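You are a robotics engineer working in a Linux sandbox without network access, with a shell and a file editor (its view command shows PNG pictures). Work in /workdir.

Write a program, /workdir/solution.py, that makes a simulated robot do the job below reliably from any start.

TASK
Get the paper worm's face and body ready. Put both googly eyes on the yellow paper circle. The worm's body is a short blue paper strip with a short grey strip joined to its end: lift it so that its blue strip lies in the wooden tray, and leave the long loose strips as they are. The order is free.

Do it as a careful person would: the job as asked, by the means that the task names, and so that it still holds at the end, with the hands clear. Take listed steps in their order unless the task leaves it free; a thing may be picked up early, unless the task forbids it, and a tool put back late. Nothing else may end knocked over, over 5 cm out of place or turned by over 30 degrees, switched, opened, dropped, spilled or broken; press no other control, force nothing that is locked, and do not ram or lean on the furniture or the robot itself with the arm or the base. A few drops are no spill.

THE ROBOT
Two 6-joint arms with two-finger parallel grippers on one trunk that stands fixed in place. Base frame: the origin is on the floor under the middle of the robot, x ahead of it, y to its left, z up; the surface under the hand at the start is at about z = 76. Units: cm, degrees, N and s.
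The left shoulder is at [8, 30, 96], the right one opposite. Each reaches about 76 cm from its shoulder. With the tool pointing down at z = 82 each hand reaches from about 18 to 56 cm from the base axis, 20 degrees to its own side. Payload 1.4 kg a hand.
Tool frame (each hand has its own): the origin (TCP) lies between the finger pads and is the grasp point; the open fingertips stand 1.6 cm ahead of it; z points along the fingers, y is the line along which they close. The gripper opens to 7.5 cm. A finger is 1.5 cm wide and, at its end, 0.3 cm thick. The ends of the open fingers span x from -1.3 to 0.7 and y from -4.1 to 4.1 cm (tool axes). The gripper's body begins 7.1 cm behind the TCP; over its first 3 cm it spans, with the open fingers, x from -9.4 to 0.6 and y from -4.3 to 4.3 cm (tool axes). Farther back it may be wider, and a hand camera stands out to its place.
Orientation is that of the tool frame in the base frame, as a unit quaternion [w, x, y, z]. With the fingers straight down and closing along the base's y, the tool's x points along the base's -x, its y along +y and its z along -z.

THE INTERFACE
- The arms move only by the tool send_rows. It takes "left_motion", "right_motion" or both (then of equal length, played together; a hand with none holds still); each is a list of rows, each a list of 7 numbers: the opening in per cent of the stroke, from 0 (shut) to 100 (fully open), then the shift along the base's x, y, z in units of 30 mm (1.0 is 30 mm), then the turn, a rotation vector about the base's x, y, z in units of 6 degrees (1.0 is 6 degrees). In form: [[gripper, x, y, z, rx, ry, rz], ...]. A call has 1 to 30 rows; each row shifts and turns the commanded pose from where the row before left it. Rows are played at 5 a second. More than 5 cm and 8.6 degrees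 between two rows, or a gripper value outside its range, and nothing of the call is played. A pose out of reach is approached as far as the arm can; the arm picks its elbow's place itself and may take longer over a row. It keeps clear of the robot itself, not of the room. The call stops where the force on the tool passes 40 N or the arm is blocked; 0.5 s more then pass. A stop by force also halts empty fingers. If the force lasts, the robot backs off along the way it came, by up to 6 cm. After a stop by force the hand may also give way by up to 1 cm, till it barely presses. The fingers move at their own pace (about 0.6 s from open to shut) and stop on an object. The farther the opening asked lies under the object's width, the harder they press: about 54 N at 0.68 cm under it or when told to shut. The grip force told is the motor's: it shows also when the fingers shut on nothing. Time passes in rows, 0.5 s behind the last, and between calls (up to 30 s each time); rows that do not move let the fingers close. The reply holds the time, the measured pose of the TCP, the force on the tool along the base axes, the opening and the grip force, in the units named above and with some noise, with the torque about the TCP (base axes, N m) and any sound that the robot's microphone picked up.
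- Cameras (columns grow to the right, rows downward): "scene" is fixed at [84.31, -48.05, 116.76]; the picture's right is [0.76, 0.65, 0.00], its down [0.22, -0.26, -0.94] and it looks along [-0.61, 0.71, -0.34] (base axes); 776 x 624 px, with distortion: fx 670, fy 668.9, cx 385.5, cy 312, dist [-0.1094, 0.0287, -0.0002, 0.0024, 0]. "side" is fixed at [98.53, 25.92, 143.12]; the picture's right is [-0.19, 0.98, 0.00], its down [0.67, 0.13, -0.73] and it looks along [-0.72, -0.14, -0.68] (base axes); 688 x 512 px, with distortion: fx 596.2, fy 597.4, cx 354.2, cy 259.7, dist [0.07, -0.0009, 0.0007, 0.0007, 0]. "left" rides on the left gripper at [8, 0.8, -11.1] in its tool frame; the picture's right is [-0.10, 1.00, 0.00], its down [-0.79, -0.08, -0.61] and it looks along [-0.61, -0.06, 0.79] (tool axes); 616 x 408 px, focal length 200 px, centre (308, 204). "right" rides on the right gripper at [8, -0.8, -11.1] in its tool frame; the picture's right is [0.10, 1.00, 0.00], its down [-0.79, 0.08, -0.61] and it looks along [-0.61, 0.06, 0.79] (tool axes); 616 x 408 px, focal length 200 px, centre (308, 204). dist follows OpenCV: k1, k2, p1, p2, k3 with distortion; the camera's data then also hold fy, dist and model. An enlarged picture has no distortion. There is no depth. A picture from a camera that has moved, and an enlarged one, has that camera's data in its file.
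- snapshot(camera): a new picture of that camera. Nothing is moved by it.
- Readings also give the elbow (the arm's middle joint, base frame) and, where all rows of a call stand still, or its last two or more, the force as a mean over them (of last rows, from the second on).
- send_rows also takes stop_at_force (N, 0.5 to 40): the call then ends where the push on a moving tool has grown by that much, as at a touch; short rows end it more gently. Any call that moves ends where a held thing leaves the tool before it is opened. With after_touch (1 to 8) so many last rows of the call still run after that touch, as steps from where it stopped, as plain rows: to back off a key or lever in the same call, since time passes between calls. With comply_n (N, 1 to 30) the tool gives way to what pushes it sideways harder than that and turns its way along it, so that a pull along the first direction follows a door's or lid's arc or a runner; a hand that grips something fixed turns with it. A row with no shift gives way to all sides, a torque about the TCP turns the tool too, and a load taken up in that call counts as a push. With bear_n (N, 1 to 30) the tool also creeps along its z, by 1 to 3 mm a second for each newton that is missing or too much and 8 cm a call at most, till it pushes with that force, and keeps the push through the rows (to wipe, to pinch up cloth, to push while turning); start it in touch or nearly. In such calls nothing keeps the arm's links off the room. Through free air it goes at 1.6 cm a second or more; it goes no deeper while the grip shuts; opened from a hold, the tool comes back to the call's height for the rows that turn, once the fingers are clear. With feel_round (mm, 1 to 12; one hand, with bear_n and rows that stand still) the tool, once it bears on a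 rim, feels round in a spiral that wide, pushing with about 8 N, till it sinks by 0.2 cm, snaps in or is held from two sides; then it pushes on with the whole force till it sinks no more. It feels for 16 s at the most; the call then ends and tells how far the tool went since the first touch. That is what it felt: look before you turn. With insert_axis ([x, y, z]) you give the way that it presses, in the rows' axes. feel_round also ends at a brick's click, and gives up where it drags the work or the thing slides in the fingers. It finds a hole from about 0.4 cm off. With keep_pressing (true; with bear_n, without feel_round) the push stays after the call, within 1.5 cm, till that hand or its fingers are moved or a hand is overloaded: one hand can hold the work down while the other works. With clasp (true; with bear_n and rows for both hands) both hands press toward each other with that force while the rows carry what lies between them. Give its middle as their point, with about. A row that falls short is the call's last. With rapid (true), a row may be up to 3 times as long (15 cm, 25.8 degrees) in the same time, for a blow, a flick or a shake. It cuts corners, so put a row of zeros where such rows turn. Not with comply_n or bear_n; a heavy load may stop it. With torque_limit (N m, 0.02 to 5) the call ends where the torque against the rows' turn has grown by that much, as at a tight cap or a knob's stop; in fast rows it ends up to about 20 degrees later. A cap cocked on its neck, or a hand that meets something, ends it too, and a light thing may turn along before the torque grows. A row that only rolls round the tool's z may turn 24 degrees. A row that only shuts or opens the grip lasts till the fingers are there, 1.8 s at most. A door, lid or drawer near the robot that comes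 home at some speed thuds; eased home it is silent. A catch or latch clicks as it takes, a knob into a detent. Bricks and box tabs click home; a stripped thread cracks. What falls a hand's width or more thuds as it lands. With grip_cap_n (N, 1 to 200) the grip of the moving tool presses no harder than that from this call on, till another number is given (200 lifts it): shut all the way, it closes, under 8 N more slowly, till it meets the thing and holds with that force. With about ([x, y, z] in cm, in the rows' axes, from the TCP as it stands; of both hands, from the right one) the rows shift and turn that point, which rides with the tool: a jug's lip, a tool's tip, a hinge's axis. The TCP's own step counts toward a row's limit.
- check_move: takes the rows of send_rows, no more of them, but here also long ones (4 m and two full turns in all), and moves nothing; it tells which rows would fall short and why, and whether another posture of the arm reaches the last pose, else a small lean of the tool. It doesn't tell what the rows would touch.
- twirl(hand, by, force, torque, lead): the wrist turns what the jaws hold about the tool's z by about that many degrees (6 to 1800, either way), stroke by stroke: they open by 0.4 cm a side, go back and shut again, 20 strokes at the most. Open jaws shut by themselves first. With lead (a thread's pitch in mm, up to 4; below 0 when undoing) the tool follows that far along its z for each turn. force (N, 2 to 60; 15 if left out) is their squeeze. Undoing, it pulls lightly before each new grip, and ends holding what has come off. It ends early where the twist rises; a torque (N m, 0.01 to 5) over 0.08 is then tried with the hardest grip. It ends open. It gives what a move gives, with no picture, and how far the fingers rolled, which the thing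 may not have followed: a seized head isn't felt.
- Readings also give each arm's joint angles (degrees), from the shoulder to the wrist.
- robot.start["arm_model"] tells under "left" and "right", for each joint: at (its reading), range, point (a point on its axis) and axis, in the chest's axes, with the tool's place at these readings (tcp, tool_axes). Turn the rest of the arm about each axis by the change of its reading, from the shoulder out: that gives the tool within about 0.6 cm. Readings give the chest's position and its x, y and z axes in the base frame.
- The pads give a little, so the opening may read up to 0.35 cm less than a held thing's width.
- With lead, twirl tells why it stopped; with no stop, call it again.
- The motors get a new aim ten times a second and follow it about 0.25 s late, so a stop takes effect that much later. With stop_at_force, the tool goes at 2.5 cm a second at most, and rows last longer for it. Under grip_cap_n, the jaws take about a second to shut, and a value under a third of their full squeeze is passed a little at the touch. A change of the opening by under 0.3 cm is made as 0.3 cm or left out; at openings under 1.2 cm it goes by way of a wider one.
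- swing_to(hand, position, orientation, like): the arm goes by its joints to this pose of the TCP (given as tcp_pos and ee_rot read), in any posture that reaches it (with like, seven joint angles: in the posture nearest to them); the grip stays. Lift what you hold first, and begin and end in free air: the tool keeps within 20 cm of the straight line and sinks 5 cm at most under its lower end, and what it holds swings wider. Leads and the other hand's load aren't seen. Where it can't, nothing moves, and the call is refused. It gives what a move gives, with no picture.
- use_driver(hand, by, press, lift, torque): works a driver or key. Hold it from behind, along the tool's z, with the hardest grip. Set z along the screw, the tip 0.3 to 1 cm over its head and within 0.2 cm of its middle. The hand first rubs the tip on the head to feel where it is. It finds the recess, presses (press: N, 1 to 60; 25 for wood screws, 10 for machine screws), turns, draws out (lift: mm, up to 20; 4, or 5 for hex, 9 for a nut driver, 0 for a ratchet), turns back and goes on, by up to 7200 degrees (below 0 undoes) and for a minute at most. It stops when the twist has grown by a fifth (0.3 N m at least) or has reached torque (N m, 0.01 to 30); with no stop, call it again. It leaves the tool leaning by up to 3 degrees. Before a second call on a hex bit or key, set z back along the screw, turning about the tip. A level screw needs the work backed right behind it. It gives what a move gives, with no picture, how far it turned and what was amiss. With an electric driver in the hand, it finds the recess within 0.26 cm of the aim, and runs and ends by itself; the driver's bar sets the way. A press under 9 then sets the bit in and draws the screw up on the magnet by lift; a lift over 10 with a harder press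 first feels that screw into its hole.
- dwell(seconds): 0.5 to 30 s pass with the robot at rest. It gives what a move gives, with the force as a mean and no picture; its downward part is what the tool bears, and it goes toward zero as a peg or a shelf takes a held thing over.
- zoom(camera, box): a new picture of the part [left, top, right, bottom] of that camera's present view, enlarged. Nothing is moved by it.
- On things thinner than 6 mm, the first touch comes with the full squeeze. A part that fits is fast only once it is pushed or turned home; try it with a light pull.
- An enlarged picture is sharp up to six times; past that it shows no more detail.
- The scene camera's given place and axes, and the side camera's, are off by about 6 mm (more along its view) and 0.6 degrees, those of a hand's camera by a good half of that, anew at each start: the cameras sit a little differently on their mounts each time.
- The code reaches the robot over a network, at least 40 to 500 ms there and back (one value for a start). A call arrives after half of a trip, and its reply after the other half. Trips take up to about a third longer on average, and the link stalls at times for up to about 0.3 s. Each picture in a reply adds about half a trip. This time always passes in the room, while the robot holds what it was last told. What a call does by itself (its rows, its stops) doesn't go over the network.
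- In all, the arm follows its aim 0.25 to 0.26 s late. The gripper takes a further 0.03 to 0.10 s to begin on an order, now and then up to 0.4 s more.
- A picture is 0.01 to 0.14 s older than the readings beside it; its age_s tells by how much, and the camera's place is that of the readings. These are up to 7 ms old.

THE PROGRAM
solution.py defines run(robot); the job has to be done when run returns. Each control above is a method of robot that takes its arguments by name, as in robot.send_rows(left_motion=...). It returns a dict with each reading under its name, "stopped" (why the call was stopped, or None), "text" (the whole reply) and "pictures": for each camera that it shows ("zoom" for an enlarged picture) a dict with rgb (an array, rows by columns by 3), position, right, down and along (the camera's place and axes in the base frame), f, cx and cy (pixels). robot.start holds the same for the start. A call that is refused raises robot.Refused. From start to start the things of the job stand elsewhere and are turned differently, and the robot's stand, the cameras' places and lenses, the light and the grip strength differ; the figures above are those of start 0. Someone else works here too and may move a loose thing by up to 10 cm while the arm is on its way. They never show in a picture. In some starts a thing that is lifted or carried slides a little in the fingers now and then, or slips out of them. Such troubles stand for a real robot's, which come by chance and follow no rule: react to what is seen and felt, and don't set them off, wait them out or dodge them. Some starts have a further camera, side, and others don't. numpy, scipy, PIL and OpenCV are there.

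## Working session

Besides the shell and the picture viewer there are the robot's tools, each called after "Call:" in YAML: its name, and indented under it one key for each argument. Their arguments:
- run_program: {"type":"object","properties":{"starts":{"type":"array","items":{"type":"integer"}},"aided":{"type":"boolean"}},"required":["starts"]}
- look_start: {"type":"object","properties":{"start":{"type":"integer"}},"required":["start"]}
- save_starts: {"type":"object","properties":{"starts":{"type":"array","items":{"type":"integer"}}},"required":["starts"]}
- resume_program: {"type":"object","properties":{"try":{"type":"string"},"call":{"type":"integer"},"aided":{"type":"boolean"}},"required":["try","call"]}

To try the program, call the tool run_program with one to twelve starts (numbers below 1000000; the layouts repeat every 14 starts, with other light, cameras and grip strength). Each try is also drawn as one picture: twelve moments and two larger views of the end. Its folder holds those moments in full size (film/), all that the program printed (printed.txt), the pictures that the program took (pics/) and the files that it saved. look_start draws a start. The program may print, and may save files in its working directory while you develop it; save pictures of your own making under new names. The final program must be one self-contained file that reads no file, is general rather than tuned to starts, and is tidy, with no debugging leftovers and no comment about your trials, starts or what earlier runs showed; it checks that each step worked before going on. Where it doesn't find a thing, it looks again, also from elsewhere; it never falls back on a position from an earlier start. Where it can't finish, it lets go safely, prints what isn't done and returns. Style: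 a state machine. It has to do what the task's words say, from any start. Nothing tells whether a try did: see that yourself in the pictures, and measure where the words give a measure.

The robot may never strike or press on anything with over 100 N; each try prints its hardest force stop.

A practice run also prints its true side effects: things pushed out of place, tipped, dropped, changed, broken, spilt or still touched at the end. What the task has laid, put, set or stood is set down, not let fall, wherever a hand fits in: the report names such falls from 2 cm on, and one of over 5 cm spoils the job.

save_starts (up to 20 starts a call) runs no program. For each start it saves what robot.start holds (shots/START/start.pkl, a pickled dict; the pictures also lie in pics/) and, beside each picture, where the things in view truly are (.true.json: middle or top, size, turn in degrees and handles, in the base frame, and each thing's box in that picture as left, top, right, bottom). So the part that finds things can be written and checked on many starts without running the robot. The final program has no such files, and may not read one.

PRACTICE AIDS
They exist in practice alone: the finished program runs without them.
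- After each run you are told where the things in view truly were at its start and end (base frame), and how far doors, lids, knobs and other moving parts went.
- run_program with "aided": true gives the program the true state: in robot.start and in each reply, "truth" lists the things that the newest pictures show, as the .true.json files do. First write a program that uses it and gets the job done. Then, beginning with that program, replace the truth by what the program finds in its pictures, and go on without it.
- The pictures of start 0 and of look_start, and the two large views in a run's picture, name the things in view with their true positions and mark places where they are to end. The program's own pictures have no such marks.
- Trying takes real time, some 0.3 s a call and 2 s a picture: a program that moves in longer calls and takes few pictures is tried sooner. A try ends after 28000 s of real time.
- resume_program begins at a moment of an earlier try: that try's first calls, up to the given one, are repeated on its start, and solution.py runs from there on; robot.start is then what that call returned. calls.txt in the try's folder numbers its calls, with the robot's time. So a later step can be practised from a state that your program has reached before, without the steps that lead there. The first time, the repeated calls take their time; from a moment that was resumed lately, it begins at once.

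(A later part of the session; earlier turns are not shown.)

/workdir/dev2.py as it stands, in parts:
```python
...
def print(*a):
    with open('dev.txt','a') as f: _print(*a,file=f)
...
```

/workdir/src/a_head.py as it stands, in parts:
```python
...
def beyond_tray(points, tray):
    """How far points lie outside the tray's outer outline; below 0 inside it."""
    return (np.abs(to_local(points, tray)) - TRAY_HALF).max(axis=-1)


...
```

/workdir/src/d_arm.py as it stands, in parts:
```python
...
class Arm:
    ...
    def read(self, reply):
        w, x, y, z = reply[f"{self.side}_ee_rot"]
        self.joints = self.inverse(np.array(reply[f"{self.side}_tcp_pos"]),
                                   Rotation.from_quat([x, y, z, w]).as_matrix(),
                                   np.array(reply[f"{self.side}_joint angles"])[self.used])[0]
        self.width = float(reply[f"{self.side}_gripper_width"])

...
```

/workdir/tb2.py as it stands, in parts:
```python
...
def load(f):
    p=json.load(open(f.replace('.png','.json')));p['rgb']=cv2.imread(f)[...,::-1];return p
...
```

```bash
cd /workdir && cat src/b_vision.py
```

```text
# ---------------------------------------------------------------- pictures

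def grow(mask, pixels):
    kernel = cv2.getStructuringElement(cv2.MORPH_ELLIPSE, (2 * pixels + 1,) * 2)
    return cv2.dilate(mask.astype(np.uint8), kernel) > 0


def tidy(mask):
    kernel = np.ones((3, 3), np.uint8)
    return cv2.morphologyEx(mask.astype(np.uint8), cv2.MORPH_OPEN, kernel) > 0


def blobs(mask, least_pixels):
    """The connected parts of a mask, largest first."""
    count, labels, stats, _ = cv2.connectedComponentsWithStats(mask.astype(np.uint8))
    for index in sorted(range(1, count), key=lambda i: -stats[i, cv2.CC_STAT_AREA])[:60]:
        if stats[index, cv2.CC_STAT_AREA] >= least_pixels:
            yield labels == index


def pixels_of(mask):
    return np.argwhere(mask)[:, ::-1].astype(float)


def thin_out(points, most):
    return points[np.linspace(0, len(points) - 1, min(most, len(points))).astype(int)]


def outline(blob, beside=None):
    """Points on a blob's outer edge, off the picture's frame and next to the mask `beside`."""
    contours, _ = cv2.findContours(blob.astype(np.uint8), cv2.RETR_EXTERNAL, cv2.CHAIN_APPROX_NONE)
    points = max(contours, key=len)[:, 0].astype(float)
    tangent = np.roll(points, -2, axis=0) - np.roll(points, 2, axis=0)
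    outward = tangent[:, ::-1] * [-1, 1] / (np.linalg.norm(tangent, axis=1, keepdims=True) + 1e-9)
    size = np.array(blob.shape[::-1])
    keep = np.all((points > 2) & (points < size - 3), axis=1)
    if beside is not None:
        for distance in (3, 5):
            probe = np.clip(np.round(points + distance * outward), 0, size - 1).astype(int)
            keep &= beside[probe[:, 1], probe[:, 0]]
    return (points + 0.45 * outward)[keep]


def camera_axes(picture):
    axes = np.array([picture["right"], picture["down"], picture["along"]], float).T
    return Rotation.from_matrix(axes).as_matrix()


class View:
    """A picture without distortion, its colour classes and the camera's place."""

    def __init__(self, picture):
        self.f = float(picture["f"])
        self.centre = np.array([picture["cx"], picture["cy"]], float) - 0.5
        self.position = np.array(picture["position"], float)
        self.axes = camera_axes(picture)
        rgb = np.ascontiguousarray(picture["rgb"])
        if picture.get("dist") is not None:
            ideal = np.array([[self.f, 0, self.centre[0]], [0, self.f, self.centre[1]], [0, 0, 1]])
            real = ideal.copy()
            real[1, 1] = picture.get("fy", self.f)
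            rgb = cv2.undistort(rgb, real, np.array(picture["dist"], float), None, ideal)
        self.size = np.array(rgb.shape[1::-1])
        self.confirmed = set()
        self.classify(cv2.GaussianBlur(rgb.astype(np.float32), (0, 0), 0.7) + 1)

    def classify(self, rgb):
        """Balances the colours on the pink table top, then sorts the pixels."""
        red, green, blue = np.moveaxis(rgb, 2, 0)
        washed_out = (red > 246) & (green < 236) & (blue > 0.78 * green) & (blue < 1.02 * green)
        red = np.where(washed_out, np.maximum(red, green / 0.68), red)
        pink = (red > 90) & (red < 250) & (green < 0.74 * red) & (green - blue < 0.16 * red) \
            & (blue < 0.76 * red) & (green > 0.45 * red)
        self.table_level = 180.0
        if pink.mean() > 0.05:
            self.table_level = float(np.median(red[pink]))
            green = green * np.clip(0.62 / np.median((green / red)[pink]), 0.9, 1.1)
            blue = blue * np.clip(0.56 / np.median((blue / red)[pink]), 0.85, 1.15)
        self.light = (red + green + blue) / (3 * self.table_level)
        self.paleness = blue / red
        warmth = (green - blue) / red
        hue = (green - blue) / np.maximum(red - blue, 1)
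        self.blue = (blue > red + 0.2 * self.table_level) & (blue > 1.45 * red) & (green > red)
        self.yellow = (warmth > 0.4) & (hue > 0.62) & (hue < 1.1) & (self.light > 0.15)
        self.wood = (hue > 0.33) & (hue < 0.72) & (blue < 0.66 * red) & (warmth > 0.14) \
            & (warmth < 0.52) & (self.light > 0.07)
        self.table = (hue < 0.33) & (green < 0.8 * red) & (blue < 0.85 * red) & (self.light > 0.24)
        self.bare = (self.table | self.yellow) & (self.light > 0.45)
        self.grey = (green > 0.72 * red) & (blue > 0.8 * red) & ~self.blue

    def project(self, points):
        local = (np.asarray(points, float) - self.position) @ self.axes
        return self.centre + self.f * local[..., :2] / np.maximum(local[..., 2:], 0.1)

    def rays(self, pixels):
        """Directions in the camera's own axes."""
        return at_height((np.asarray(pixels, float) - self.centre) / self.f, 1.0)

    def ground(self, pixels, z=TABLE_Z):
        return meet_level(self.position, self.rays(pixels) @ self.axes.T, z)

    def contains(self, points, margin=3):
        pixels = self.project(points)
        return np.all((pixels > margin) & (pixels < self.size - 1 - margin), axis=-1)

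    def sample(self, mask, points):
        pixels = np.clip(np.round(self.project(points)), 0, self.size - 1).astype(int)
        return mask[pixels[..., 1], pixels[..., 0]] & self.contains(points, 0)


def meet_level(origin, rays, z):
    reach = (z - origin[2]) / np.minimum(rays[..., 2], -1e-3)
    return origin[:2] + reach[..., None] * rays[..., :2]


def in_work_area(xy):
    return (xy[..., 0] > 8) & (xy[..., 0] < 95) & (np.abs(xy[..., 1] - 8) < 58)


class Sighting:
    """A thing in one view: where it stands, and the picture points that show it."""

    def __init__(self, pose, pixels, whole):
        self.pose = np.array(pose, float)
        self.pixels = pixels
        self.whole = whole


def fit_ring(points):
    middle = points.mean(axis=0)
    offset = points - middle
    a, b, c = np.linalg.lstsq(at_height(2 * offset, 1.0), (offset ** 2).sum(axis=1), rcond=None)[0]
    start = [*(middle + [a, b]), np.sqrt(max(c + a * a + b * b, 1e-6))]
    fit = least_squares(lambda p: np.linalg.norm(points - p[:2], axis=1) - p[2], start,
                        loss="soft_l1", f_scale=0.1)
    return fit.x[:2], fit.x[2], float(np.median(np.abs(fit.fun)))


def find_circle(view):
    for blob in blobs(tidy(view.yellow), 40):
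        edge = thin_out(outline(blob, view.table), 60)
        if len(edge) < 14:
            continue
        points = view.ground(edge)
        if not in_work_area(points).all():
            continue
        centre, radius, misfit = fit_ring(points)
        sectors = {int(heading_of(p - centre) // 30) for p in points}
        if 0.72 < radius / CIRCLE_RADIUS < 1.35 and misfit < 0.09 * radius and len(sectors) >= 7:
            return Sighting(centre, edge, len(sectors) >= 8)
    return None


def eye_sized(view, mask):
    """The small parts of a mask; two eyes that touch on the circle are given as halves."""
    for blob in blobs(mask, 14):
        pixels = pixels_of(blob)
        places = view.ground(pixels)
        if len(pixels) > 40000 or not in_work_area(places.mean(axis=0)):
            continue
        places -= places.mean(axis=0)
        spreads, axes = np.linalg.eigh(np.cov(places.T))
        if 0.7 < np.sqrt(spreads[1]) < 1.15 and spreads[1] > 2.5 * spreads[0] \
                and view.yellow[grow(blob, 3) & ~blob].mean() > 0.3:
            along = places @ axes[:, 1]
            first = along < (along.min() + along.max()) / 2
            yield from (pixels[first], pixels[~first])
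        else:
            yield pixels


def find_eyes(view, tray):
    """Small pale discs with a dark pupil, lying on the table or the circle."""
    ground = view.table | view.yellow | view.wood | view.blue
    found = []
    pale = (view.paleness > 0.74) & (view.light > 0.3) & ~view.blue
    dark = view.light < 0.42 * cv2.medianBlur(np.uint8(np.clip(view.light, 0, 2) * 120), 41) / 120
    for points in eye_sized(view, pale | (dark & ~view.blue)):
        hull = cv2.convexHull(points.astype(np.int32))
        disc = cv2.fillConvexPoly(np.zeros(pale.shape, np.uint8), hull, 1) > 0
        edge = outline(disc)
        if len(edge) < 10:
            continue
        height = surface_height(view.ground(points.mean(axis=0)), tray) + 0.1
        centre, radius, misfit = fit_ring(view.ground(thin_out(edge, 40), height))
        if not (0.62 < radius / EYE_RADIUS < 1.4 and misfit < 0.2 * radius):
            continue
        around = grow(disc, 4) & ~grow(disc, 2)
        darkest, brightest = np.percentile(view.light[disc], [4, 92])
        white = pale & (view.light > 0.8 * np.median(view.light[around]))
        if ground[around].mean() > 0.7 and darkest < 0.6 * brightest \
                and white[disc].mean() > 0.25 and view.blue[disc].mean() < 0.1:
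            found.append(centre)
    return found


def tray_corners(pose, inset=0.0):
    return to_table(np.array([[1, 1], [-1, 1], [-1, -1], [1, -1]]) * (TRAY_HALF - inset), pose)


def tray_misfit(pose, origin, rays):
    """How far each ray passes outside the tray's silhouette, as an angle."""
    corners = tray_corners(pose, 0.08)
    low = at_height(corners, TABLE_Z + 0.08) - origin
    high = at_height(corners, TRAY_RIM_Z - 0.08) - origin
    box = np.concatenate([low, high])
    starts = np.concatenate([low, high, low])
    ends = np.concatenate([np.roll(low, 1, axis=0), np.roll(high, 1, axis=0), high])
    normals = np.cross(starts, ends)
    normals /= np.linalg.norm(normals, axis=1, keepdims=True)
    normals *= -np.sign(normals @ box.mean(axis=0))[:, None]
    on_silhouette = (normals @ box.T).max(axis=1) < 1e-6
    if not on_silhouette.any():
        return np.ones(len(rays))
    return (rays @ normals[on_silhouette].T).max(axis=1) / np.linalg.norm(rays, axis=1)


def find_tray(view):
    for blob in itertools.islice(blobs(tidy(view.wood), 500), 5):
        inside = view.ground(thin_out(pixels_of(blob), 500), TABLE_Z + 1.5)
        edge = thin_out(outline(blob, view.table), 120)
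        if in_work_area(inside).mean() < 0.95 or len(edge) < 40:
            continue
        if view.table[grow(blob, 6) & ~grow(blob, 3)].mean() < 0.4:
            continue
        if not 110 < cv2.contourArea(cv2.convexHull(inside.astype(np.float32))) < 900:
            continue
        rays = view.rays(edge) @ view.axes.T
        inner = view.rays(thin_out(pixels_of(blob), 40)) @ view.axes.T
        distance = np.linalg.norm(at_height(inside.mean(axis=0), TABLE_Z) - view.position)

        def misfit(pose):
            spill = np.maximum(tray_misfit(pose, view.position, inner), 0)
            return distance * np.r_[tray_misfit(pose, view.position, rays), spill]

        middle = cv2.minAreaRect(inside.astype(np.float32))[0]
        fit = min((least_squares(misfit, [*middle, heading], loss="soft_l1", f_scale=0.3,
                                 x_scale=[1, 1, 5], max_nfev=25) for heading in (0, 45, 90, 135)),
                  key=lambda result: result.cost)
        if np.median(np.abs(fit.fun[:len(edge)])) < 1.3:
            rim = view.ground(edge, TABLE_Z + 1.5)
            corners_seen = sum(np.linalg.norm(rim - corner, axis=1).min() < 3.0
                               for corner in tray_corners(fit.x))
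            return Sighting(fit.x, edge, corners_seen >= 3)
    return None


class Strip:
    """The body's blue strip, heading from its free end to the end joined to the grey strip."""

    KNOTS = np.linspace(-1, 1, 13) * STRIP_HALF[0]
    ARCH = np.interp(KNOTS, [-6.0, 4.0, STRIP_HALF[0]], [0.03, 0.75, 0.55])
    JOINT_SHARE = np.interp(KNOTS, [-3.0, STRIP_HALF[0]], [0.0, 1.0])

    def __init__(self, pose, heights):
        self.pose = np.array(pose, float)
        self.heights = heights
        self.edge = None
        self.flat = True

    @classmethod
    def resting(cls, pose, tray):
        """The strip as it would lie in this pose: on the table, in the tray or over its rim."""
        inside = beyond_tray(to_table(np.outer(cls.KNOTS, [1, 0]), pose), tray) < 0
        heights = np.where(inside, TRAY_FLOOR_Z + 0.03 + 1.5 * cls.JOINT_SHARE, TABLE_Z + cls.ARCH)
        for crossing in (cls.KNOTS[1:] + cls.KNOTS[:-1])[inside[1:] != inside[:-1]] / 2:
            heights = np.maximum(heights, TRAY_RIM_Z - 0.2 * abs(cls.KNOTS - crossing))
        return cls(pose, heights)

    @property
    def on_table(self):
        return self.heights.max() < TABLE_Z + 1.0

    def points(self, along, across):
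        along, across = np.broadcast_arrays(along, across)
        return at_height(to_table(np.stack([along, across], axis=-1), self.pose),
                         np.interp(along, self.KNOTS, self.heights))

    def surroundings(self, margin):
        length, width = STRIP_HALF + margin
        return self.points(np.linspace(-length, length, 15)[:, None], [-width, width]).reshape(-1, 3)

    def cast(self, view, pixels):
        """The places on the strip's surface that these picture points show."""
        places = view.ground(pixels, self.heights.mean())
        for _ in range(2):
            heights = np.interp(to_local(places, self.pose)[:, 0], self.KNOTS, self.heights)
            places = view.ground(pixels, heights)
        return places

    def misfit(self, view, pixels):
        return (np.abs(to_local(self.cast(view, pixels), self.pose)) - STRIP_HALF).max(axis=1)

    def fitted(self, view, blob):
        """This strip moved onto a blue blob; what the blob doesn't show stays as it is."""
        ground = view.table if self.on_table else view.table | view.wood
        edge = thin_out(outline(blob, ground), 150)
        whole_edge = thin_out(outline(blob), 100)
        if len(edge) < 25:
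            return None

        def changed(change):
            return Strip([*to_table(change[:2], self.pose), self.pose[2] + change[2]],
                         self.heights + (0.0 if self.on_table else change[3]) * self.JOINT_SHARE)

        def misfit(change):
            strip = changed(change)
            return np.r_[strip.misfit(view, edge), np.maximum(strip.misfit(view, whole_edge), 0),
                         change * [0.7, 0.2, 0.1, 0.5]]

        fit = least_squares(misfit, np.zeros(4), loss="soft_l1", f_scale=0.25, x_scale=[1, 1, 5, 1])
        strip = changed(fit.x)
        strip.edge = strip.cast(view, whole_edge)
        face = strip.points(np.linspace(-8.5, 8.5, 35)[:, None], np.linspace(-1.2, 1.2, 9))
        strip.flat = view.sample(view.blue, face).mean() > 0.86
        spill = np.percentile(strip.misfit(view, whole_edge), 95)
        bare = view.sample(view.table, strip.points(np.linspace(-8, 8, 17), 0.0)).mean()
        if np.median(np.abs(fit.fun[:len(edge)])) > 0.35 or spill > 1.2 or bare > 0.15:
            return None
        return strip

    def followed(self, view):
        """This strip as a view shows it near its last place, if only in part."""
        middle = self.points(np.linspace(-9, 9, 37)[:, None], [-1.2, 0.0, 1.2])
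        blob = max(blobs(tidy(view.blue), 120), key=lambda b: view.sample(b, middle).sum(),
                   default=None)
        if blob is None or view.sample(blob, middle).mean() < 0.12:
            return None
        return self.fitted(view, blob)


def find_body(view, tray, last=None):
    """The short blue strip: it is told from the loose ones by its length and the grey strip.

    Where the grey strip doesn't show, the place where it was last known stands in for that.
    """
    for blob in itertools.islice(blobs(tidy(view.blue), 120), 6):
        pixels = thin_out(pixels_of(blob), 2000)
        over_tray = np.mean(beyond_tray(view.ground(pixels, TRAY_RIM_Z), tray) < 0)
        points = view.ground(pixels, TABLE_Z + 0.3 + min(0.8, 3 * over_tray))
        if not in_work_area(points).all():
            continue
        corners = cv2.boxPoints(cv2.minAreaRect(points.astype(np.float32))).astype(float)
        long_side, short_side = sorted([corners[1] - corners[0], corners[2] - corners[1]],
                                       key=np.linalg.norm, reverse=True)
        length, width = np.linalg.norm(long_side), np.linalg.norm(short_side)
        if not (0.8 < length / (2 * STRIP_HALF[0]) < 1.25 and 1.5 < width < 6.0):
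            continue
        options = [Strip.resting([*corners.mean(axis=0), heading_of(sign * long_side)], tray)
                   for sign in (1, -1)]
        beside_end = np.linspace(-2.0, 0.0, 5)[:, None] + length / 2, np.linspace(2.5, 7, 8)
        grey = [view.sample(view.grey, strip.points(*beside_end)).mean() for strip in options]
        if abs(grey[0] - grey[1]) > 0.3:
            strip = options[int(np.argmax(grey))]
        elif last and (over_tray > 0.1 or np.linalg.norm(options[0].pose[:2] - last.pose[:2]) < 4):
            strip = min(options, key=lambda option: abs(wrap(option.pose[2] - last.pose[2])))
        else:
            continue
        strip = strip.fitted(view, blob)
        if strip is not None:
            return strip
    return None


def fingertip_points(opening):
    """The corners of the two fingertips that face the hand's camera, in the tool frame."""
    return np.array([[0.6, side * (opening / 2 + 0.22), 1.6] for side in (-1, 1)])


def find_fingertips(view, expected_pixels, reach):
    """The topmost points of the two dark fingers, where they stand out against what is behind."""
    tips = []
    for column, row in expected_pixels:
        left, top = int(column - reach), int(row - reach)
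        window = view.light[max(top, 0):top + 3 * reach, max(left, 0):left + 2 * reach]
        if window.shape != (3 * reach, 2 * reach):
            return None
        finger, behind = np.percentile(window, 5), np.percentile(window[:reach // 2], 20)
        if behind < 2 * finger:
            return None
        window = cv2.resize(window, None, fx=4, fy=4, interpolation=cv2.INTER_LINEAR)
        dark = next(blobs(window < 0.55 * finger + 0.45 * behind, 100), None)
        if dark is None or dark[0].any() or not dark[-1].any():
            return None
        points = pixels_of(dark)
        cap = points[points[:, 1] <= points[:, 1].min() + 0.6 * reach]
        tips.append((np.array([cap[:, 0].mean(), points[:, 1].min()]) - 1.5) / 4 + [left, top])
    return np.array(tips)
```

```bash
cd /workdir && cat src/c_estimate.py src/d_arm.py; cat dev2.py hook_s.py ts.py
```

```text
# ---------------------------------------------------------------- estimation

class Estimate:
    """An iterated Kalman filter over named parts: arm errors, camera errors and places."""

    def __init__(self):
        self.slots = {}
        self.mean = np.zeros(0)
        self.spread = np.zeros((0, 0))

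    def __contains__(self, name):
        return name in self.slots

    def __getitem__(self, name):
        return self.mean[self.slots[name]].copy()

    def set(self, name, value, sigma):
        """Starts a part anew, with no ties to the others."""
        count = len(sigma)
        if name not in self.slots:
            self.slots[name] = len(self.mean) + np.arange(count)
            self.mean = np.pad(self.mean, (0, count))
            self.spread = np.pad(self.spread, (0, count))
        self.fade(name, 0.0, sigma)
        self.mean[self.slots[name]] = value

    def fade(self, name, kept, sigma):
        """Lets a part drift back toward zero, with the given uncertainty."""
        slot = self.slots[name]
        self.mean[slot] *= kept
        self.spread[slot] *= kept
        self.spread[:, slot] *= kept
        self.blur(name, np.sqrt(1 - kept ** 2) * np.array(sigma))

    def blur(self, name, sigma):
        slot = self.slots[name]
        self.spread[slot, slot] += np.square(sigma)

    def update(self, names, misfit, gate=np.inf):
        """Takes in a measurement, unless that would move the parts by over `gate` sigmas."""
        index = np.concatenate([self.slots[name] for name in names])
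        cuts = np.cumsum([len(self.slots[name]) for name in names])[:-1]
        prior, spread = self.mean[index], self.spread[np.ix_(index, index)]

        def evaluate(values):
            return misfit(dict(zip(names, np.split(values, cuts))))

        values = prior
        for iteration in range(6):
            residual = evaluate(values)
            slopes = np.array([evaluate(values + step) - residual
                               for step in 1e-3 * np.eye(len(index))]).T / 1e-3
            weight = 1 / np.sqrt(1 + np.square(residual / (1.0 if iteration > 1 else 30.0)))
            residual, slopes = weight * residual, weight[:, None] * slopes
            gain = np.linalg.solve(slopes @ spread @ slopes.T + np.eye(len(residual)), slopes).T
            pull = gain @ (slopes @ (values - prior) - residual)
            values = prior + spread @ pull
        if pull @ spread @ pull > gate ** 2 or np.median(np.abs(evaluate(values))) > 1.5:
            return False
        ties = self.spread[:, index]
        self.mean = self.mean + ties @ pull
        self.spread = self.spread - ties @ gain @ slopes @ ties.T
        self.spread = (self.spread + self.spread.T) / 2
        return True


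# ---------------------------------------------------------------- arms

class Setback(Exception):
    """A step didn't work; the job goes back to looking."""


class Arm:
    """One arm: where its hand truly is, and moves that make up for the joints' friction."""

    OFFSET_SIGMA = [1.0, 1.0, 1.0, 3.0, 3.0, 4.5]
    FLEX_SIGMA = [0.15, 0.2, 0.2, 0.35, 0.35, 0.35]
    FRICTION = np.array([0.22, 0.7, 0.4, 0.3, 0.3, 0.3])
    SAG = np.array([0.0, -0.1, 0.0, 0.2, 0.0, 0.0])
    STIFFNESS = 100 * np.array([80.0, 80.0, 80.0, 12.0, 12.0, 12.0])

    def __init__(self, robot, side, estimate):
        self.robot, self.side, self.estimate = robot, side, estimate
        model = robot.start["arm_model"][side]
        chest = np.array(robot.start["chest position"])
        chest_axes = np.array(robot.start["chest axes"])
        self.used = [index for index, axis in enumerate(model["axis"]) if any(axis)]
        self.rest_joints = np.array(model["at"])[self.used]
        self.limits = np.array(model["range"])[self.used].T
        self.joint_points = np.array(model["point"])[self.used] @ chest_axes + chest
        self.joint_axes = np.array(model["axis"])[self.used] @ chest_axes
        self.rest_tcp = np.array(model["tcp"]) @ chest_axes + chest
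        self.rest_axes = Rotation.from_matrix((model["tool_axes"] @ chest_axes).T).as_matrix()
        self.base = self.joint_points[0, :2]

        self.read(robot.start)
        self.opening = self.width
        self.command, self.push = self.joints.copy(), np.zeros(6)
        self.lag = np.array([self.SAG - self.FRICTION, self.SAG + self.FRICTION])
        self.flex_joints = self.joints.copy()
        as_read, axes_as_read = self.forward(self.joints)[:2]
        camera = robot.start["pictures"][side]
        self.camera_position = (camera["position"] - as_read) @ axes_as_read
        self.camera_axes = axes_as_read.T @ camera_axes(camera)

        self.parts = [f"{side} offsets", f"{side} flex", f"{side} base"]
        for name, sigma in zip(self.parts, [self.OFFSET_SIGMA, self.FLEX_SIGMA, [2.0] * 3]):
            estimate.set(name, 0.0, sigma)
        estimate.update(self.parts, lambda values: (self.pose(values)[0] - as_read) / 0.7)

    def read(self, reply):
        w, x, y, z = reply[f"{self.side}_ee_rot"]
        self.joints = self.inverse(np.array(reply[f"{self.side}_tcp_pos"]),
                                   Rotation.from_quat([x, y, z, w]).as_matrix(),
                                   np.array(reply[f"{self.side}_joint angles"])[self.used])[0]
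        self.width = float(reply[f"{self.side}_gripper_width"])

    def forward(self, joints):
        """The tool's place and axes for these joint angles, and how they change with them."""
        turn, shift, points, axes = np.eye(3), np.zeros(3), [], []
        angles = np.radians(joints - self.rest_joints)
        for point, axis, angle in zip(self.joint_points, self.joint_axes, angles):
            points.append(turn @ point + shift)
            axes.append(turn @ axis)
            turn = turn @ turn_matrix(axis * angle)
            shift = points[-1] - turn @ point
        position = turn @ self.rest_tcp + shift
        return position, turn @ self.rest_axes, np.array(points), np.array(axes)

    def inverse(self, position, axes, joints):
        """Joint angles for a pose, and by how much they miss it."""
        for _ in range(25):
            now, now_axes, points, joint_axes = self.forward(joints)
            error = np.r_[position - now, 20 * turn_between(now_axes, axes)]
            if np.linalg.norm(error) < 0.004:
                break
            slopes = np.hstack([np.cross(joint_axes, now - points), 20 * joint_axes]).T
            step = np.degrees(np.linalg.solve(slopes.T @ slopes + 0.5 * np.eye(6), slopes.T @ error))
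            joints = np.clip(joints + step / max(1.0, np.abs(step).max() / 20), *self.limits)
        return joints, float(np.linalg.norm(error))

    def pose(self, values=None, joints=None):
        """Where the tool truly is: its readings, corrected by the estimated errors."""
        offsets, flex, base = [(values or self.estimate)[name] for name in self.parts]
        position, axes = self.forward((self.joints if joints is None else joints) + offsets + flex)[:2]
        return position + base, axes

    def joints_for(self, position, axes, near):
        offsets, flex, base = [self.estimate[name] for name in self.parts]
        joints, miss = self.inverse(position - base, axes, near + offsets + flex)
        return joints - offsets - flex, miss

    def posture_for(self, position, axes):
        near = self.rest_joints.copy()
        swing = heading_of(position[:2] - self.base) - heading_of(self.rest_tcp[:2] - self.base)
        near[0] += wrap(swing) * self.joint_axes[0, 2]
        return self.joints_for(position, axes, near)

    def reaches(self, position, axes):
        joints, miss = self.posture_for(position, axes)
        return miss < 0.05 and np.all((joints > self.limits[0] + 5) & (joints < self.limits[1] - 5))

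    def loosen(self):
        """What was learnt of the arm's flex holds only near the posture it was learnt in."""
        travel = np.linalg.norm(self.joints - self.flex_joints)
        self.estimate.fade(self.parts[1], np.exp(-0.03 - travel / 60), self.FLEX_SIGMA)
        self.flex_joints = self.joints.copy()

    def play(self, commands, **options):
        """Sends a series of joint commands as rows."""
        rows, last = [], self.forward(self.command)
        for command in commands:
            pose = self.forward(command)
            shift, turn = pose[0] - last[0], np.degrees(turn_between(last[1], pose[1]))
            count = int(1 + max(np.linalg.norm(shift) / 4.8, np.linalg.norm(turn) / 8.3))
            rows += [[self.opening / 0.075, *(shift / 3 / count), *(turn / 6 / count)]] * count
            last = pose
        self.command = commands[-1]
        for first in range(0, len(rows), 30):
            motion = np.array(rows[first:first + 30])
            motion[:, 0] = np.clip(motion[:, 0], 0, 100)
            reply = self.robot.send_rows(**{f"{self.side}_motion": motion.tolist()}, **options)
            self.read(reply)
            trouble = reply["stopped"] or next((key for key in reply if "approached" in key), None)
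            if trouble:
                self.command, self.push = self.joints.copy(), np.zeros(6)
                raise Setback(f"the {self.side} arm stopped: {trouble}")

    def push_for(self, force):
        """How far the joints' commands must lie beyond them to press down with this force."""
        position, _, points, axes = self.forward(self.joints)
        return np.degrees(-force * np.cross(axes, position - points)[:, 2] / self.STIFFNESS)

    def move(self, position, axes=None, pace=3.0, force=0.0):
        """A straight move at `pace` cm a row that ends pressing down with `force` newtons.

        Through free air it also learns how far the joints lag behind their commands.
        """
        start, start_axes = self.pose()
        axes = start_axes if axes is None else axes
        swing = np.linalg.norm(turn_between(start_axes, axes))
        first, was_pressing = self.joints, self.push.any()
        last = (self.posture_for(position, axes) if swing > 0.5
                else self.joints_for(position, axes, first))[0]
        count = int(np.ceil(max(np.linalg.norm(position - start), 25 * swing) / pace + 1e-6))
        shares = np.arange(1, count + 1) / count
        if count > 2:
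            shares = np.r_[0.4, np.arange(1.2, count - 1), count - 1, count - 0.3, count] / count
        lag = np.clip(self.command - first - self.push, self.lag[0] - 0.2, self.lag[1] + 0.2)
        joints, way, path = first, np.zeros(6), []
        for share in shares:
            between = first + share * (last - first)
            turned = (self.pose(joints=between)[1] if swing > 0.5
                      else turn_matrix(share * turn_between(start_axes, axes)) @ start_axes)
            goal = self.joints_for(start + share * (position - start), turned, between)[0]
            stride = (goal - joints) / 0.08
            lag = lag + (np.where(stride > 0, *self.lag[::-1]) - lag) * np.minimum(abs(stride), 1)
            way = np.clip(way + stride, -1, 1)
            joints = goal
            path.append(goal + lag)
        commands = [command + (self.push if force else 0.0) for command in path + path[-1:]]
        self.push = self.push_for(force)
        commands += [path[-1] + self.push] * (2 if force else 0)
        self.play(np.clip(commands, self.limits[0] + 0.2, self.limits[1] - 0.2))
        if not force and not was_pressing:
            error = np.clip(joints - self.joints, -1, 1) * (abs(way) > 0.9)
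            self.lag = np.sort(self.lag + error * np.where([way < 0, way > 0], 0.8, 0.4), axis=0)

    def settle(self, position, axes, within=0.15, pace=3.0):
        for _ in range(4):
            self.move(position, axes, pace)
            if np.linalg.norm(self.pose()[0] - position) < within:
                break

    def touch_down(self, position, axes):
        """Lowers the hand till it rests, pressing lightly. Gives its height over `position`."""
        self.settle(position + 1.1 * UP, axes)
        for depth in (0.2, 0.8):
            self.move(position - depth * UP, axes, pace=0.35, force=TOUCH_FORCE)
            height = self.pose()[0][2] - position[2]
            if height > -depth - 0.1:
                return height
        raise Setback("the hand met nothing where the surface should be")

    def drag(self, position, axes):
        """Slides the resting hand to a pose at the same height."""
        aim = at_height(position, self.pose()[0][2] - 0.1)
        for _ in range(3):
            self.move(aim, axes, pace=0.6, force=TOUCH_FORCE)
            short = (position - self.pose()[0]) * [1, 1, 0]
            if np.linalg.norm(short) < 0.3:
                break
            aim = aim + short / max(1.25, np.linalg.norm(short))

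    def learn_height(self, height):
        self.estimate.update(self.parts, lambda values: (self.pose(values)[0][2:] - height) / 0.1)

    def rise(self, height, pace=3.0):
        position = self.pose()[0]
        if position[2] < height - 0.5:
            self.move(at_height(position, height), pace=pace)

    def travel(self, position, axes):
        """Goes to a pose by way of the travel height."""
        self.rise(TRAVEL_Z)
        self.move(at_height(position, max(position[2], TRAVEL_Z)), axes)
        if position[2] < TRAVEL_Z:
            self.move(position, axes, pace=2.0)

    def set_opening(self, opening, **options):
        self.opening = opening
        self.play([self.command] * 5, **options)


# ================= development wrapper
import time as _time, pickle as _pickle
np.set_printoptions(precision=2,suppress=True,linewidth=200)
VIEWS=[]
_print=print
def print(*a):
    with open('dev.txt','a') as f: _print(*a,file=f)
class Spy:
    def __init__(s,r): s.r=r;s.start=r.start;s.Refused=r.Refused;s.last=r.start;s.truth=r.start.get('truth',[]);s.n=0;s.log=[]
    def __getattr__(s,n):
        def f(**k):
            r=getattr(s.r,n)(**k);s.n+=1
            if 't' in r: s.last=r
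            if n=='snapshot': s.pic=r['pictures'][k['camera']]
            if n in('snapshot','zoom'): s.truth=r.get('truth',[])
            s.log.append((n,k,{a:b for a,b in r.items() if a!='pictures'}))
            return r
        return f
def tr(robot,name): return [t for t in robot.truth if t['name']==name and 'centre' in t]
def zoomat(robot,cam,P,w):
    v=View(robot.start['pictures'][cam]);u=v.project(P);W,H=v.size
    w=w*v.f/np.linalg.norm(np.array(P)-v.position)
    b=[int(np.clip(u[0]-w,0,W-10)),int(np.clip(u[1]-w*.75,0,H-10)),int(np.clip(u[0]+w,10,W)),int(np.clip(u[1]+w*.75,10,H))]
    return robot.zoom(camera=cam,box=b)
def wrapm(cls,name,after):
    f=getattr(cls,name)
    def g(self,*a,**k):
        r=f(self,*a,**k);after(self,r,*a,**k);return r
    g.__name__=name;setattr(cls,name,g)
def run(robot):
    robot=Spy(robot)
    def T(): return '%3d %5.1f'%(robot.n,robot.last['t'])
    def looked(S,v,camera):
        o=f'{T()}   look {camera} {sorted(v.confirmed)}'
        t=tr(robot,'wooden tray');b=tr(robot,'folded paper strip');c=tr(robot,'paper circle')
        if t and b and job.task=='body':
            TP=np.array([*t[0]['centre'][:2],t[0]['yaw']]);b=min(b,key=lambda x:np.linalg.norm(np.array(x['centre'][:2])-TP[:2]));k=np.array(b['own_corners'])
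            o+=f" strip {np.c_[to_local(k,TP),k[:,2]].round(1).tolist()} z{b['centre'][2]} {b['lies_open']}"
        if c and job.task=='eyes':
            o+=f" eyes {[(np.array(e['centre'])-c[0]['centre']).round(1).tolist() for e in tr(robot,'googly eye')]} C err {S.circle-c[0]['centre'][:2]}"
        print(o)
        p=dict(robot.pic);p['rgb']=cv2.imencode('.png',p['rgb'])[1]
        VIEWS.append(dict(n=robot.n,camera=camera,pic=p,position=v.position,axes=v.axes,tray=S.tray,circle=S.circle,truth=robot.truth,task=job.task,body=S.body and S.body.pose,confirmed=set(v.confirmed)))
    wrapm(Scene,'look',looked)
    wrapm(Scene,'note_eyes',lambda S,r,v:job.task=='eyes' and print('            eyes seen',[e-S.circle for e in r]))
    wrapm(Scene,'note_body',lambda S,r,v:r and print('            body seen',r.pose,'in tray',to_local(r.pose,S.tray),round(wrap(r.pose[2]-S.tray[2])),'joint z %.1f'%r.heights[-1],'over %.2f'%(beyond_tray(r.edge,S.tray).max()+.5)))
    wrapm(Strip,'followed',lambda b,r,v:print('            followed',r and (to_local(r.pose,b.pose),round(r.pose[2]-b.pose[2],1))))
    wrapm(Arm,'touch_down',lambda a,r,p,A,**k:print(T(),'  touch',a.side,'dz %.2f'%r,'xy',(a.pose()[0]-p)[:2],'at',p,'rot',np.degrees(turn_between(A,a.pose()[1])).round(1),robot.last[a.side+'_wrist_force']))
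    wrapm(Arm,'drag',lambda a,r,p,A:print(T(),'  drag err',a.pose()[0]-p,np.degrees(turn_between(A,a.pose()[1])),robot.last[a.side+'_wrist_force']))
    wrapm(Arm,'set_opening',lambda a,r,o,**k:print(T(),'  opening',o,'->',a.width,robot.last[a.side+'_grasp_force']))
    wrapm(Pinch,'plan_lay',lambda p,r,b,t:print('            lay',p.arm.side,p.side,p.skew,p.lean,'goal',r,'slant',round(wrap(r[2]-t[2],180))))
    for n in 'inspect_body pinch_body lay_body slide_body inspect_face grasp_eye nudge_eye place_eye recover finish search'.split():
        def mk(f,n):
            def g(self,*a): print(T(),n.upper(),*a);return f(self,*a)
            g.__name__=n;return g
        setattr(Job,n,mk(getattr(Job,n),n))
    def lb(self,f=Job.lay_body):
        if robot.truth:
            robot.snapshot(camera=job.scene.fixed_cameras[0]);print('    lifted',[np.array(b['own_corners'])[:,2].tolist() for b in tr(robot,'folded paper strip')])
        return f(self)
    lb.__name__='lay_body';Job.lay_body=lb
    job=Job(robot)
    try:
        if 'HOOK' in globals(): HOOK(robot,job)
        job.run()
        if 'side' in robot.start['pictures']: zoomat(robot,'side',at_height((job.scene.tray[:2]+job.scene.circle)/2,76),24)
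    finally:
        _pickle.dump({'views':VIEWS,'log':robot.log,'start':{k:v for k,v in robot.start.items() if k!='pictures'}},open('log.pkl','wb'))
        print('cpu %.0f'%_time.process_time(),'done',job.done,dict(job.tries))

def HOOK(robot,job):
    S=job.scene;rng=np.random.default_rng(int(robot.start['pictures']['scene']['rgb'].astype(np.int64).sum())%100000)
    S.fixed_cameras=['scene'];Job.MOST_TRIES={'body':14,'eyes':0}
    st=dict(done=False)
    f=Job.lay_body
    def lay(self):
        if st['done']: return f(self)
        st['done']=True
        arm,pinch=self.arm,self.pinch;body=S.body.pose;goal=pinch.plan_lay(body,S.tray)
        if pushes_grey_strip(body,goal):
            arm.move(*pinch.raised(body,S.tray),pace=1.5);p1,a1=pinch.hovering(goal,S.tray)
        else: p1,a1=pinch.carried(goal,S.tray)
        p0,a0=arm.pose();s=FRAC(rng)
        arm.move(p0+s*(p1-p0),turn_matrix(s*turn_between(a0,a1))@a0,pace=1.5)
        arm.set_opening(0.8);p,a=arm.pose();arm.move(p-3*a[:,2]*[1,1,0],a,pace=1.0);arm.set_opening(0.0)
        print('Setback-mimic slip at',round(s,2),'height',round(p[2]-76,1),'w',arm.width)
        raise Setback('slip')
    lay.__name__='lay_body';Job.lay_body=lay
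FRAC=lambda rng: rng.uniform(0.05,0.9)
import sys,pickle,glob
exec(''.join(open(f).read() for f in sorted(glob.glob('src/[a-g]_*.py'))))
np.set_printoptions(precision=1,suppress=True,linewidth=200)
ims=[]
for d,ns in [a.split(':') for a in sys.argv[1:]]:
    L=pickle.load(open('runs/'+d+'/log.pkl','rb'))
    for v in L['views']:
        if str(v['n']) not in ns.split(','): continue
        T=v['truth'];t=[x for x in T if x['name']=='wooden tray' and 'centre' in x];b=[x for x in T if x['name']=='folded paper strip']
        print(d,v['n'],'tray',t and (t[0]['centre'],t[0]['yaw']),'est',v['tray'],[np.array(x['own_corners']).tolist() for x in b][:1])
        p=dict(v['pic']);p['rgb']=cv2.imdecode(p['rgb'],1);V=View(p);V.position,V.axes=v['position'],v['axes']
        im=p['rgb'][:,:,::-1].copy()
        s=find_body(V,v['tray'],Strip.resting(v['body'],v['tray']))
        if s:
            print('    found',s.pose,s.heights)
            for q in V.project(s.surroundings(0)): cv2.circle(im,tuple(int(x) for x in q),1,(0,255,0),-1)
        cv2.putText(im,f"{d} {v['n']}",(5,15),0,.5,(0,255,255));ims.append(cv2.resize(im,(616,408))[:330])
while len(ims)%2: ims.append(ims[0]*0)
cv2.imwrite('v/a.png',np.vstack([np.hstack(ims[i:i+2]) for i in range(0,len(ims),2)]))
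```

```bash
cd /workdir && cat ed.py res.py && ls shots | head -50 | tr '\n' ' ' && cat > gap.py <<'E'
import json,glob
exec(''.join(open(f).read() for f in sorted(glob.glob('src/[a-g]_*.py'))))
np.set_printoptions(precision=1,suppress=True,linewidth=200)
for s in sorted(int(x.split('/')[1]) for x in glob.glob('shots/*')):
    T=[]
    for f in glob.glob(f'shots/{s}/**/*.true.json',recursive=True):
        j=json.load(open(f));T+= j if isinstance(j,list) else j.get('things',[])
    t=[x for x in T if x['name']=='wooden tray' and 'centre' in x];b=[x for x in T if x['name']=='folded paper strip' and 'own_corners' in x]
    if not t or not b: print(s,'?');continue
    TP=np.array([*t[0]['centre'][:2],t[0]['yaw']]);k=np.array(b[0]['own_corners'])
    P=np.vstack([np.linspace(k[i],k[j],20) for i in range(len(k)) for j in range(i)])
    print(s,TP,k[:,:2].mean(0),'gap %.1f'%beyond_tray(P,TP).min())
E
python3 gap.py
```

```text
def edit(path,*pairs):
    s=open(path).read()
    for a,b in pairs:
        if isinstance(a,tuple): a=s[s.index(a[0]):s.index(a[1])]
        assert s.count(a)==1,(path,a)
        s=s.replace(a,b)
    open(path,'w').write(s)
import sys,re
for d in sys.argv[1:]:
    L=open(d+'/dev.txt').read().splitlines()
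    print('==',d,L[-1][:100])
    for l in L:
        if re.search('Setback|Not done|SEARCH|SLIDE|NUDGE|Error',l): print('   ',l[:140])
    for k in('strip','eyes'):
        m=[l for l in L if re.search('look .*'+k,l)]
        if m: print('   ',m[-1][m[-1].index(k):])
0 1 10 11 12 13 14 15 16 17 18 19 2 20 21 22 23 24 25 26 27 28 29 3 30 31 32 33 34 35 36 37 38 39 4 5 6 7 8 9 0 [34.  26.2 87. ] [62.1 11.6] gap 13.3
1 [37.1 18.4 -3. ] [57.1 11.6] gap 1.8
2 [28.8 21.6 92. ] [57.1 16.6] gap 12.6
3 [30.  21.3 93. ] [57.1 16.6] gap 11.3
4 [  47.    19.4 -165. ] [67.1 16.6] gap 0.2
5 [ 36.1  25.2 170. ] [57.1 21.6] gap 2.9
6 [  47.3   23.2 -178. ] [67.1 11.6] gap 4.5
7 [46.  14.5 67. ] [67.1  6.6] gap 7.6
8 [42.2 37.1  9. ] [62.1 21.6] gap 9.9
9 [ 32.9  28.4 -84. ] [52.1 26.6] gap 3.3
10 [ 38.4  31.1 -85. ] [57.1 16.6] gap 5.0
11 [ 47.   20.9 101. ] [67.1 16.6] gap 3.2
12 [32.1 23.3 96. ] [57.1 11.6] gap 8.0
13 [ 34.1  21.8 137. ] [57.1  6.6] gap 10.8
14 [34.  26.2 88. ] [62.1 11.6] gap 13.1
15 [37.1 18.4 -3. ] [57.1 11.6] gap 1.8
16 [28.8 21.6 92. ] [57.1 16.6] gap 12.6
17 [30.  21.3 93. ] [57.1 16.6] gap 11.3
18 [  47.    19.4 -165. ] [67.1 16.6] gap 0.2
19 [ 36.1  25.2 170. ] [57.1 21.6] gap 2.9
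20 [  47.3   23.2 -178. ] [67.1 11.6] gap 4.5
21 [46.  14.5 67. ] [67.1  6.6] gap 7.6
22 [42.2 37.1  9. ] [62.1 21.6] gap 9.9
23 [ 32.9  28.4 -84. ] [52.1 26.6] gap 3.3
24 [ 38.4  31.1 -85. ] [57.1 16.6] gap 5.0
25 [ 47.   20.9 101. ] [67.1 16.6] gap 3.2
26 [32.1 23.3 96. ] [57.1 11.6] gap 8.0
27 [ 34.1  21.8 137. ] [57.1  6.6] gap 10.8
28 [34.  26.2 88. ] [62.1 11.6] gap 13.1
29 [37.1 18.4 -3. ] [57.1 11.6] gap 1.8
30 [28.8 21.6 92. ] [57.1 16.6] gap 12.6
31 [30.  21.3 93. ] [57.1 16.6] gap 11.3
32 [  47.    19.4 -165. ] [67.1 16.6] gap 0.2
33 [ 36.1  25.2 170. ] [57.1 21.6] gap 2.9
34 [  47.3   23.2 -178. ] [67.1 11.6] gap 4.5
35 [46.  14.5 67. ] [67.1  6.6] gap 7.6
36 [42.2 37.1  9. ] [62.1 21.6] gap 9.9
37 [ 32.9  28.4 -84. ] [52.1 26.6] gap 3.3
38 [ 38.4  31.1 -85. ] [57.1 16.6] gap 5.0
39 [ 47.   20.9 101. ] [67.1 16.6] gap 3.2
```

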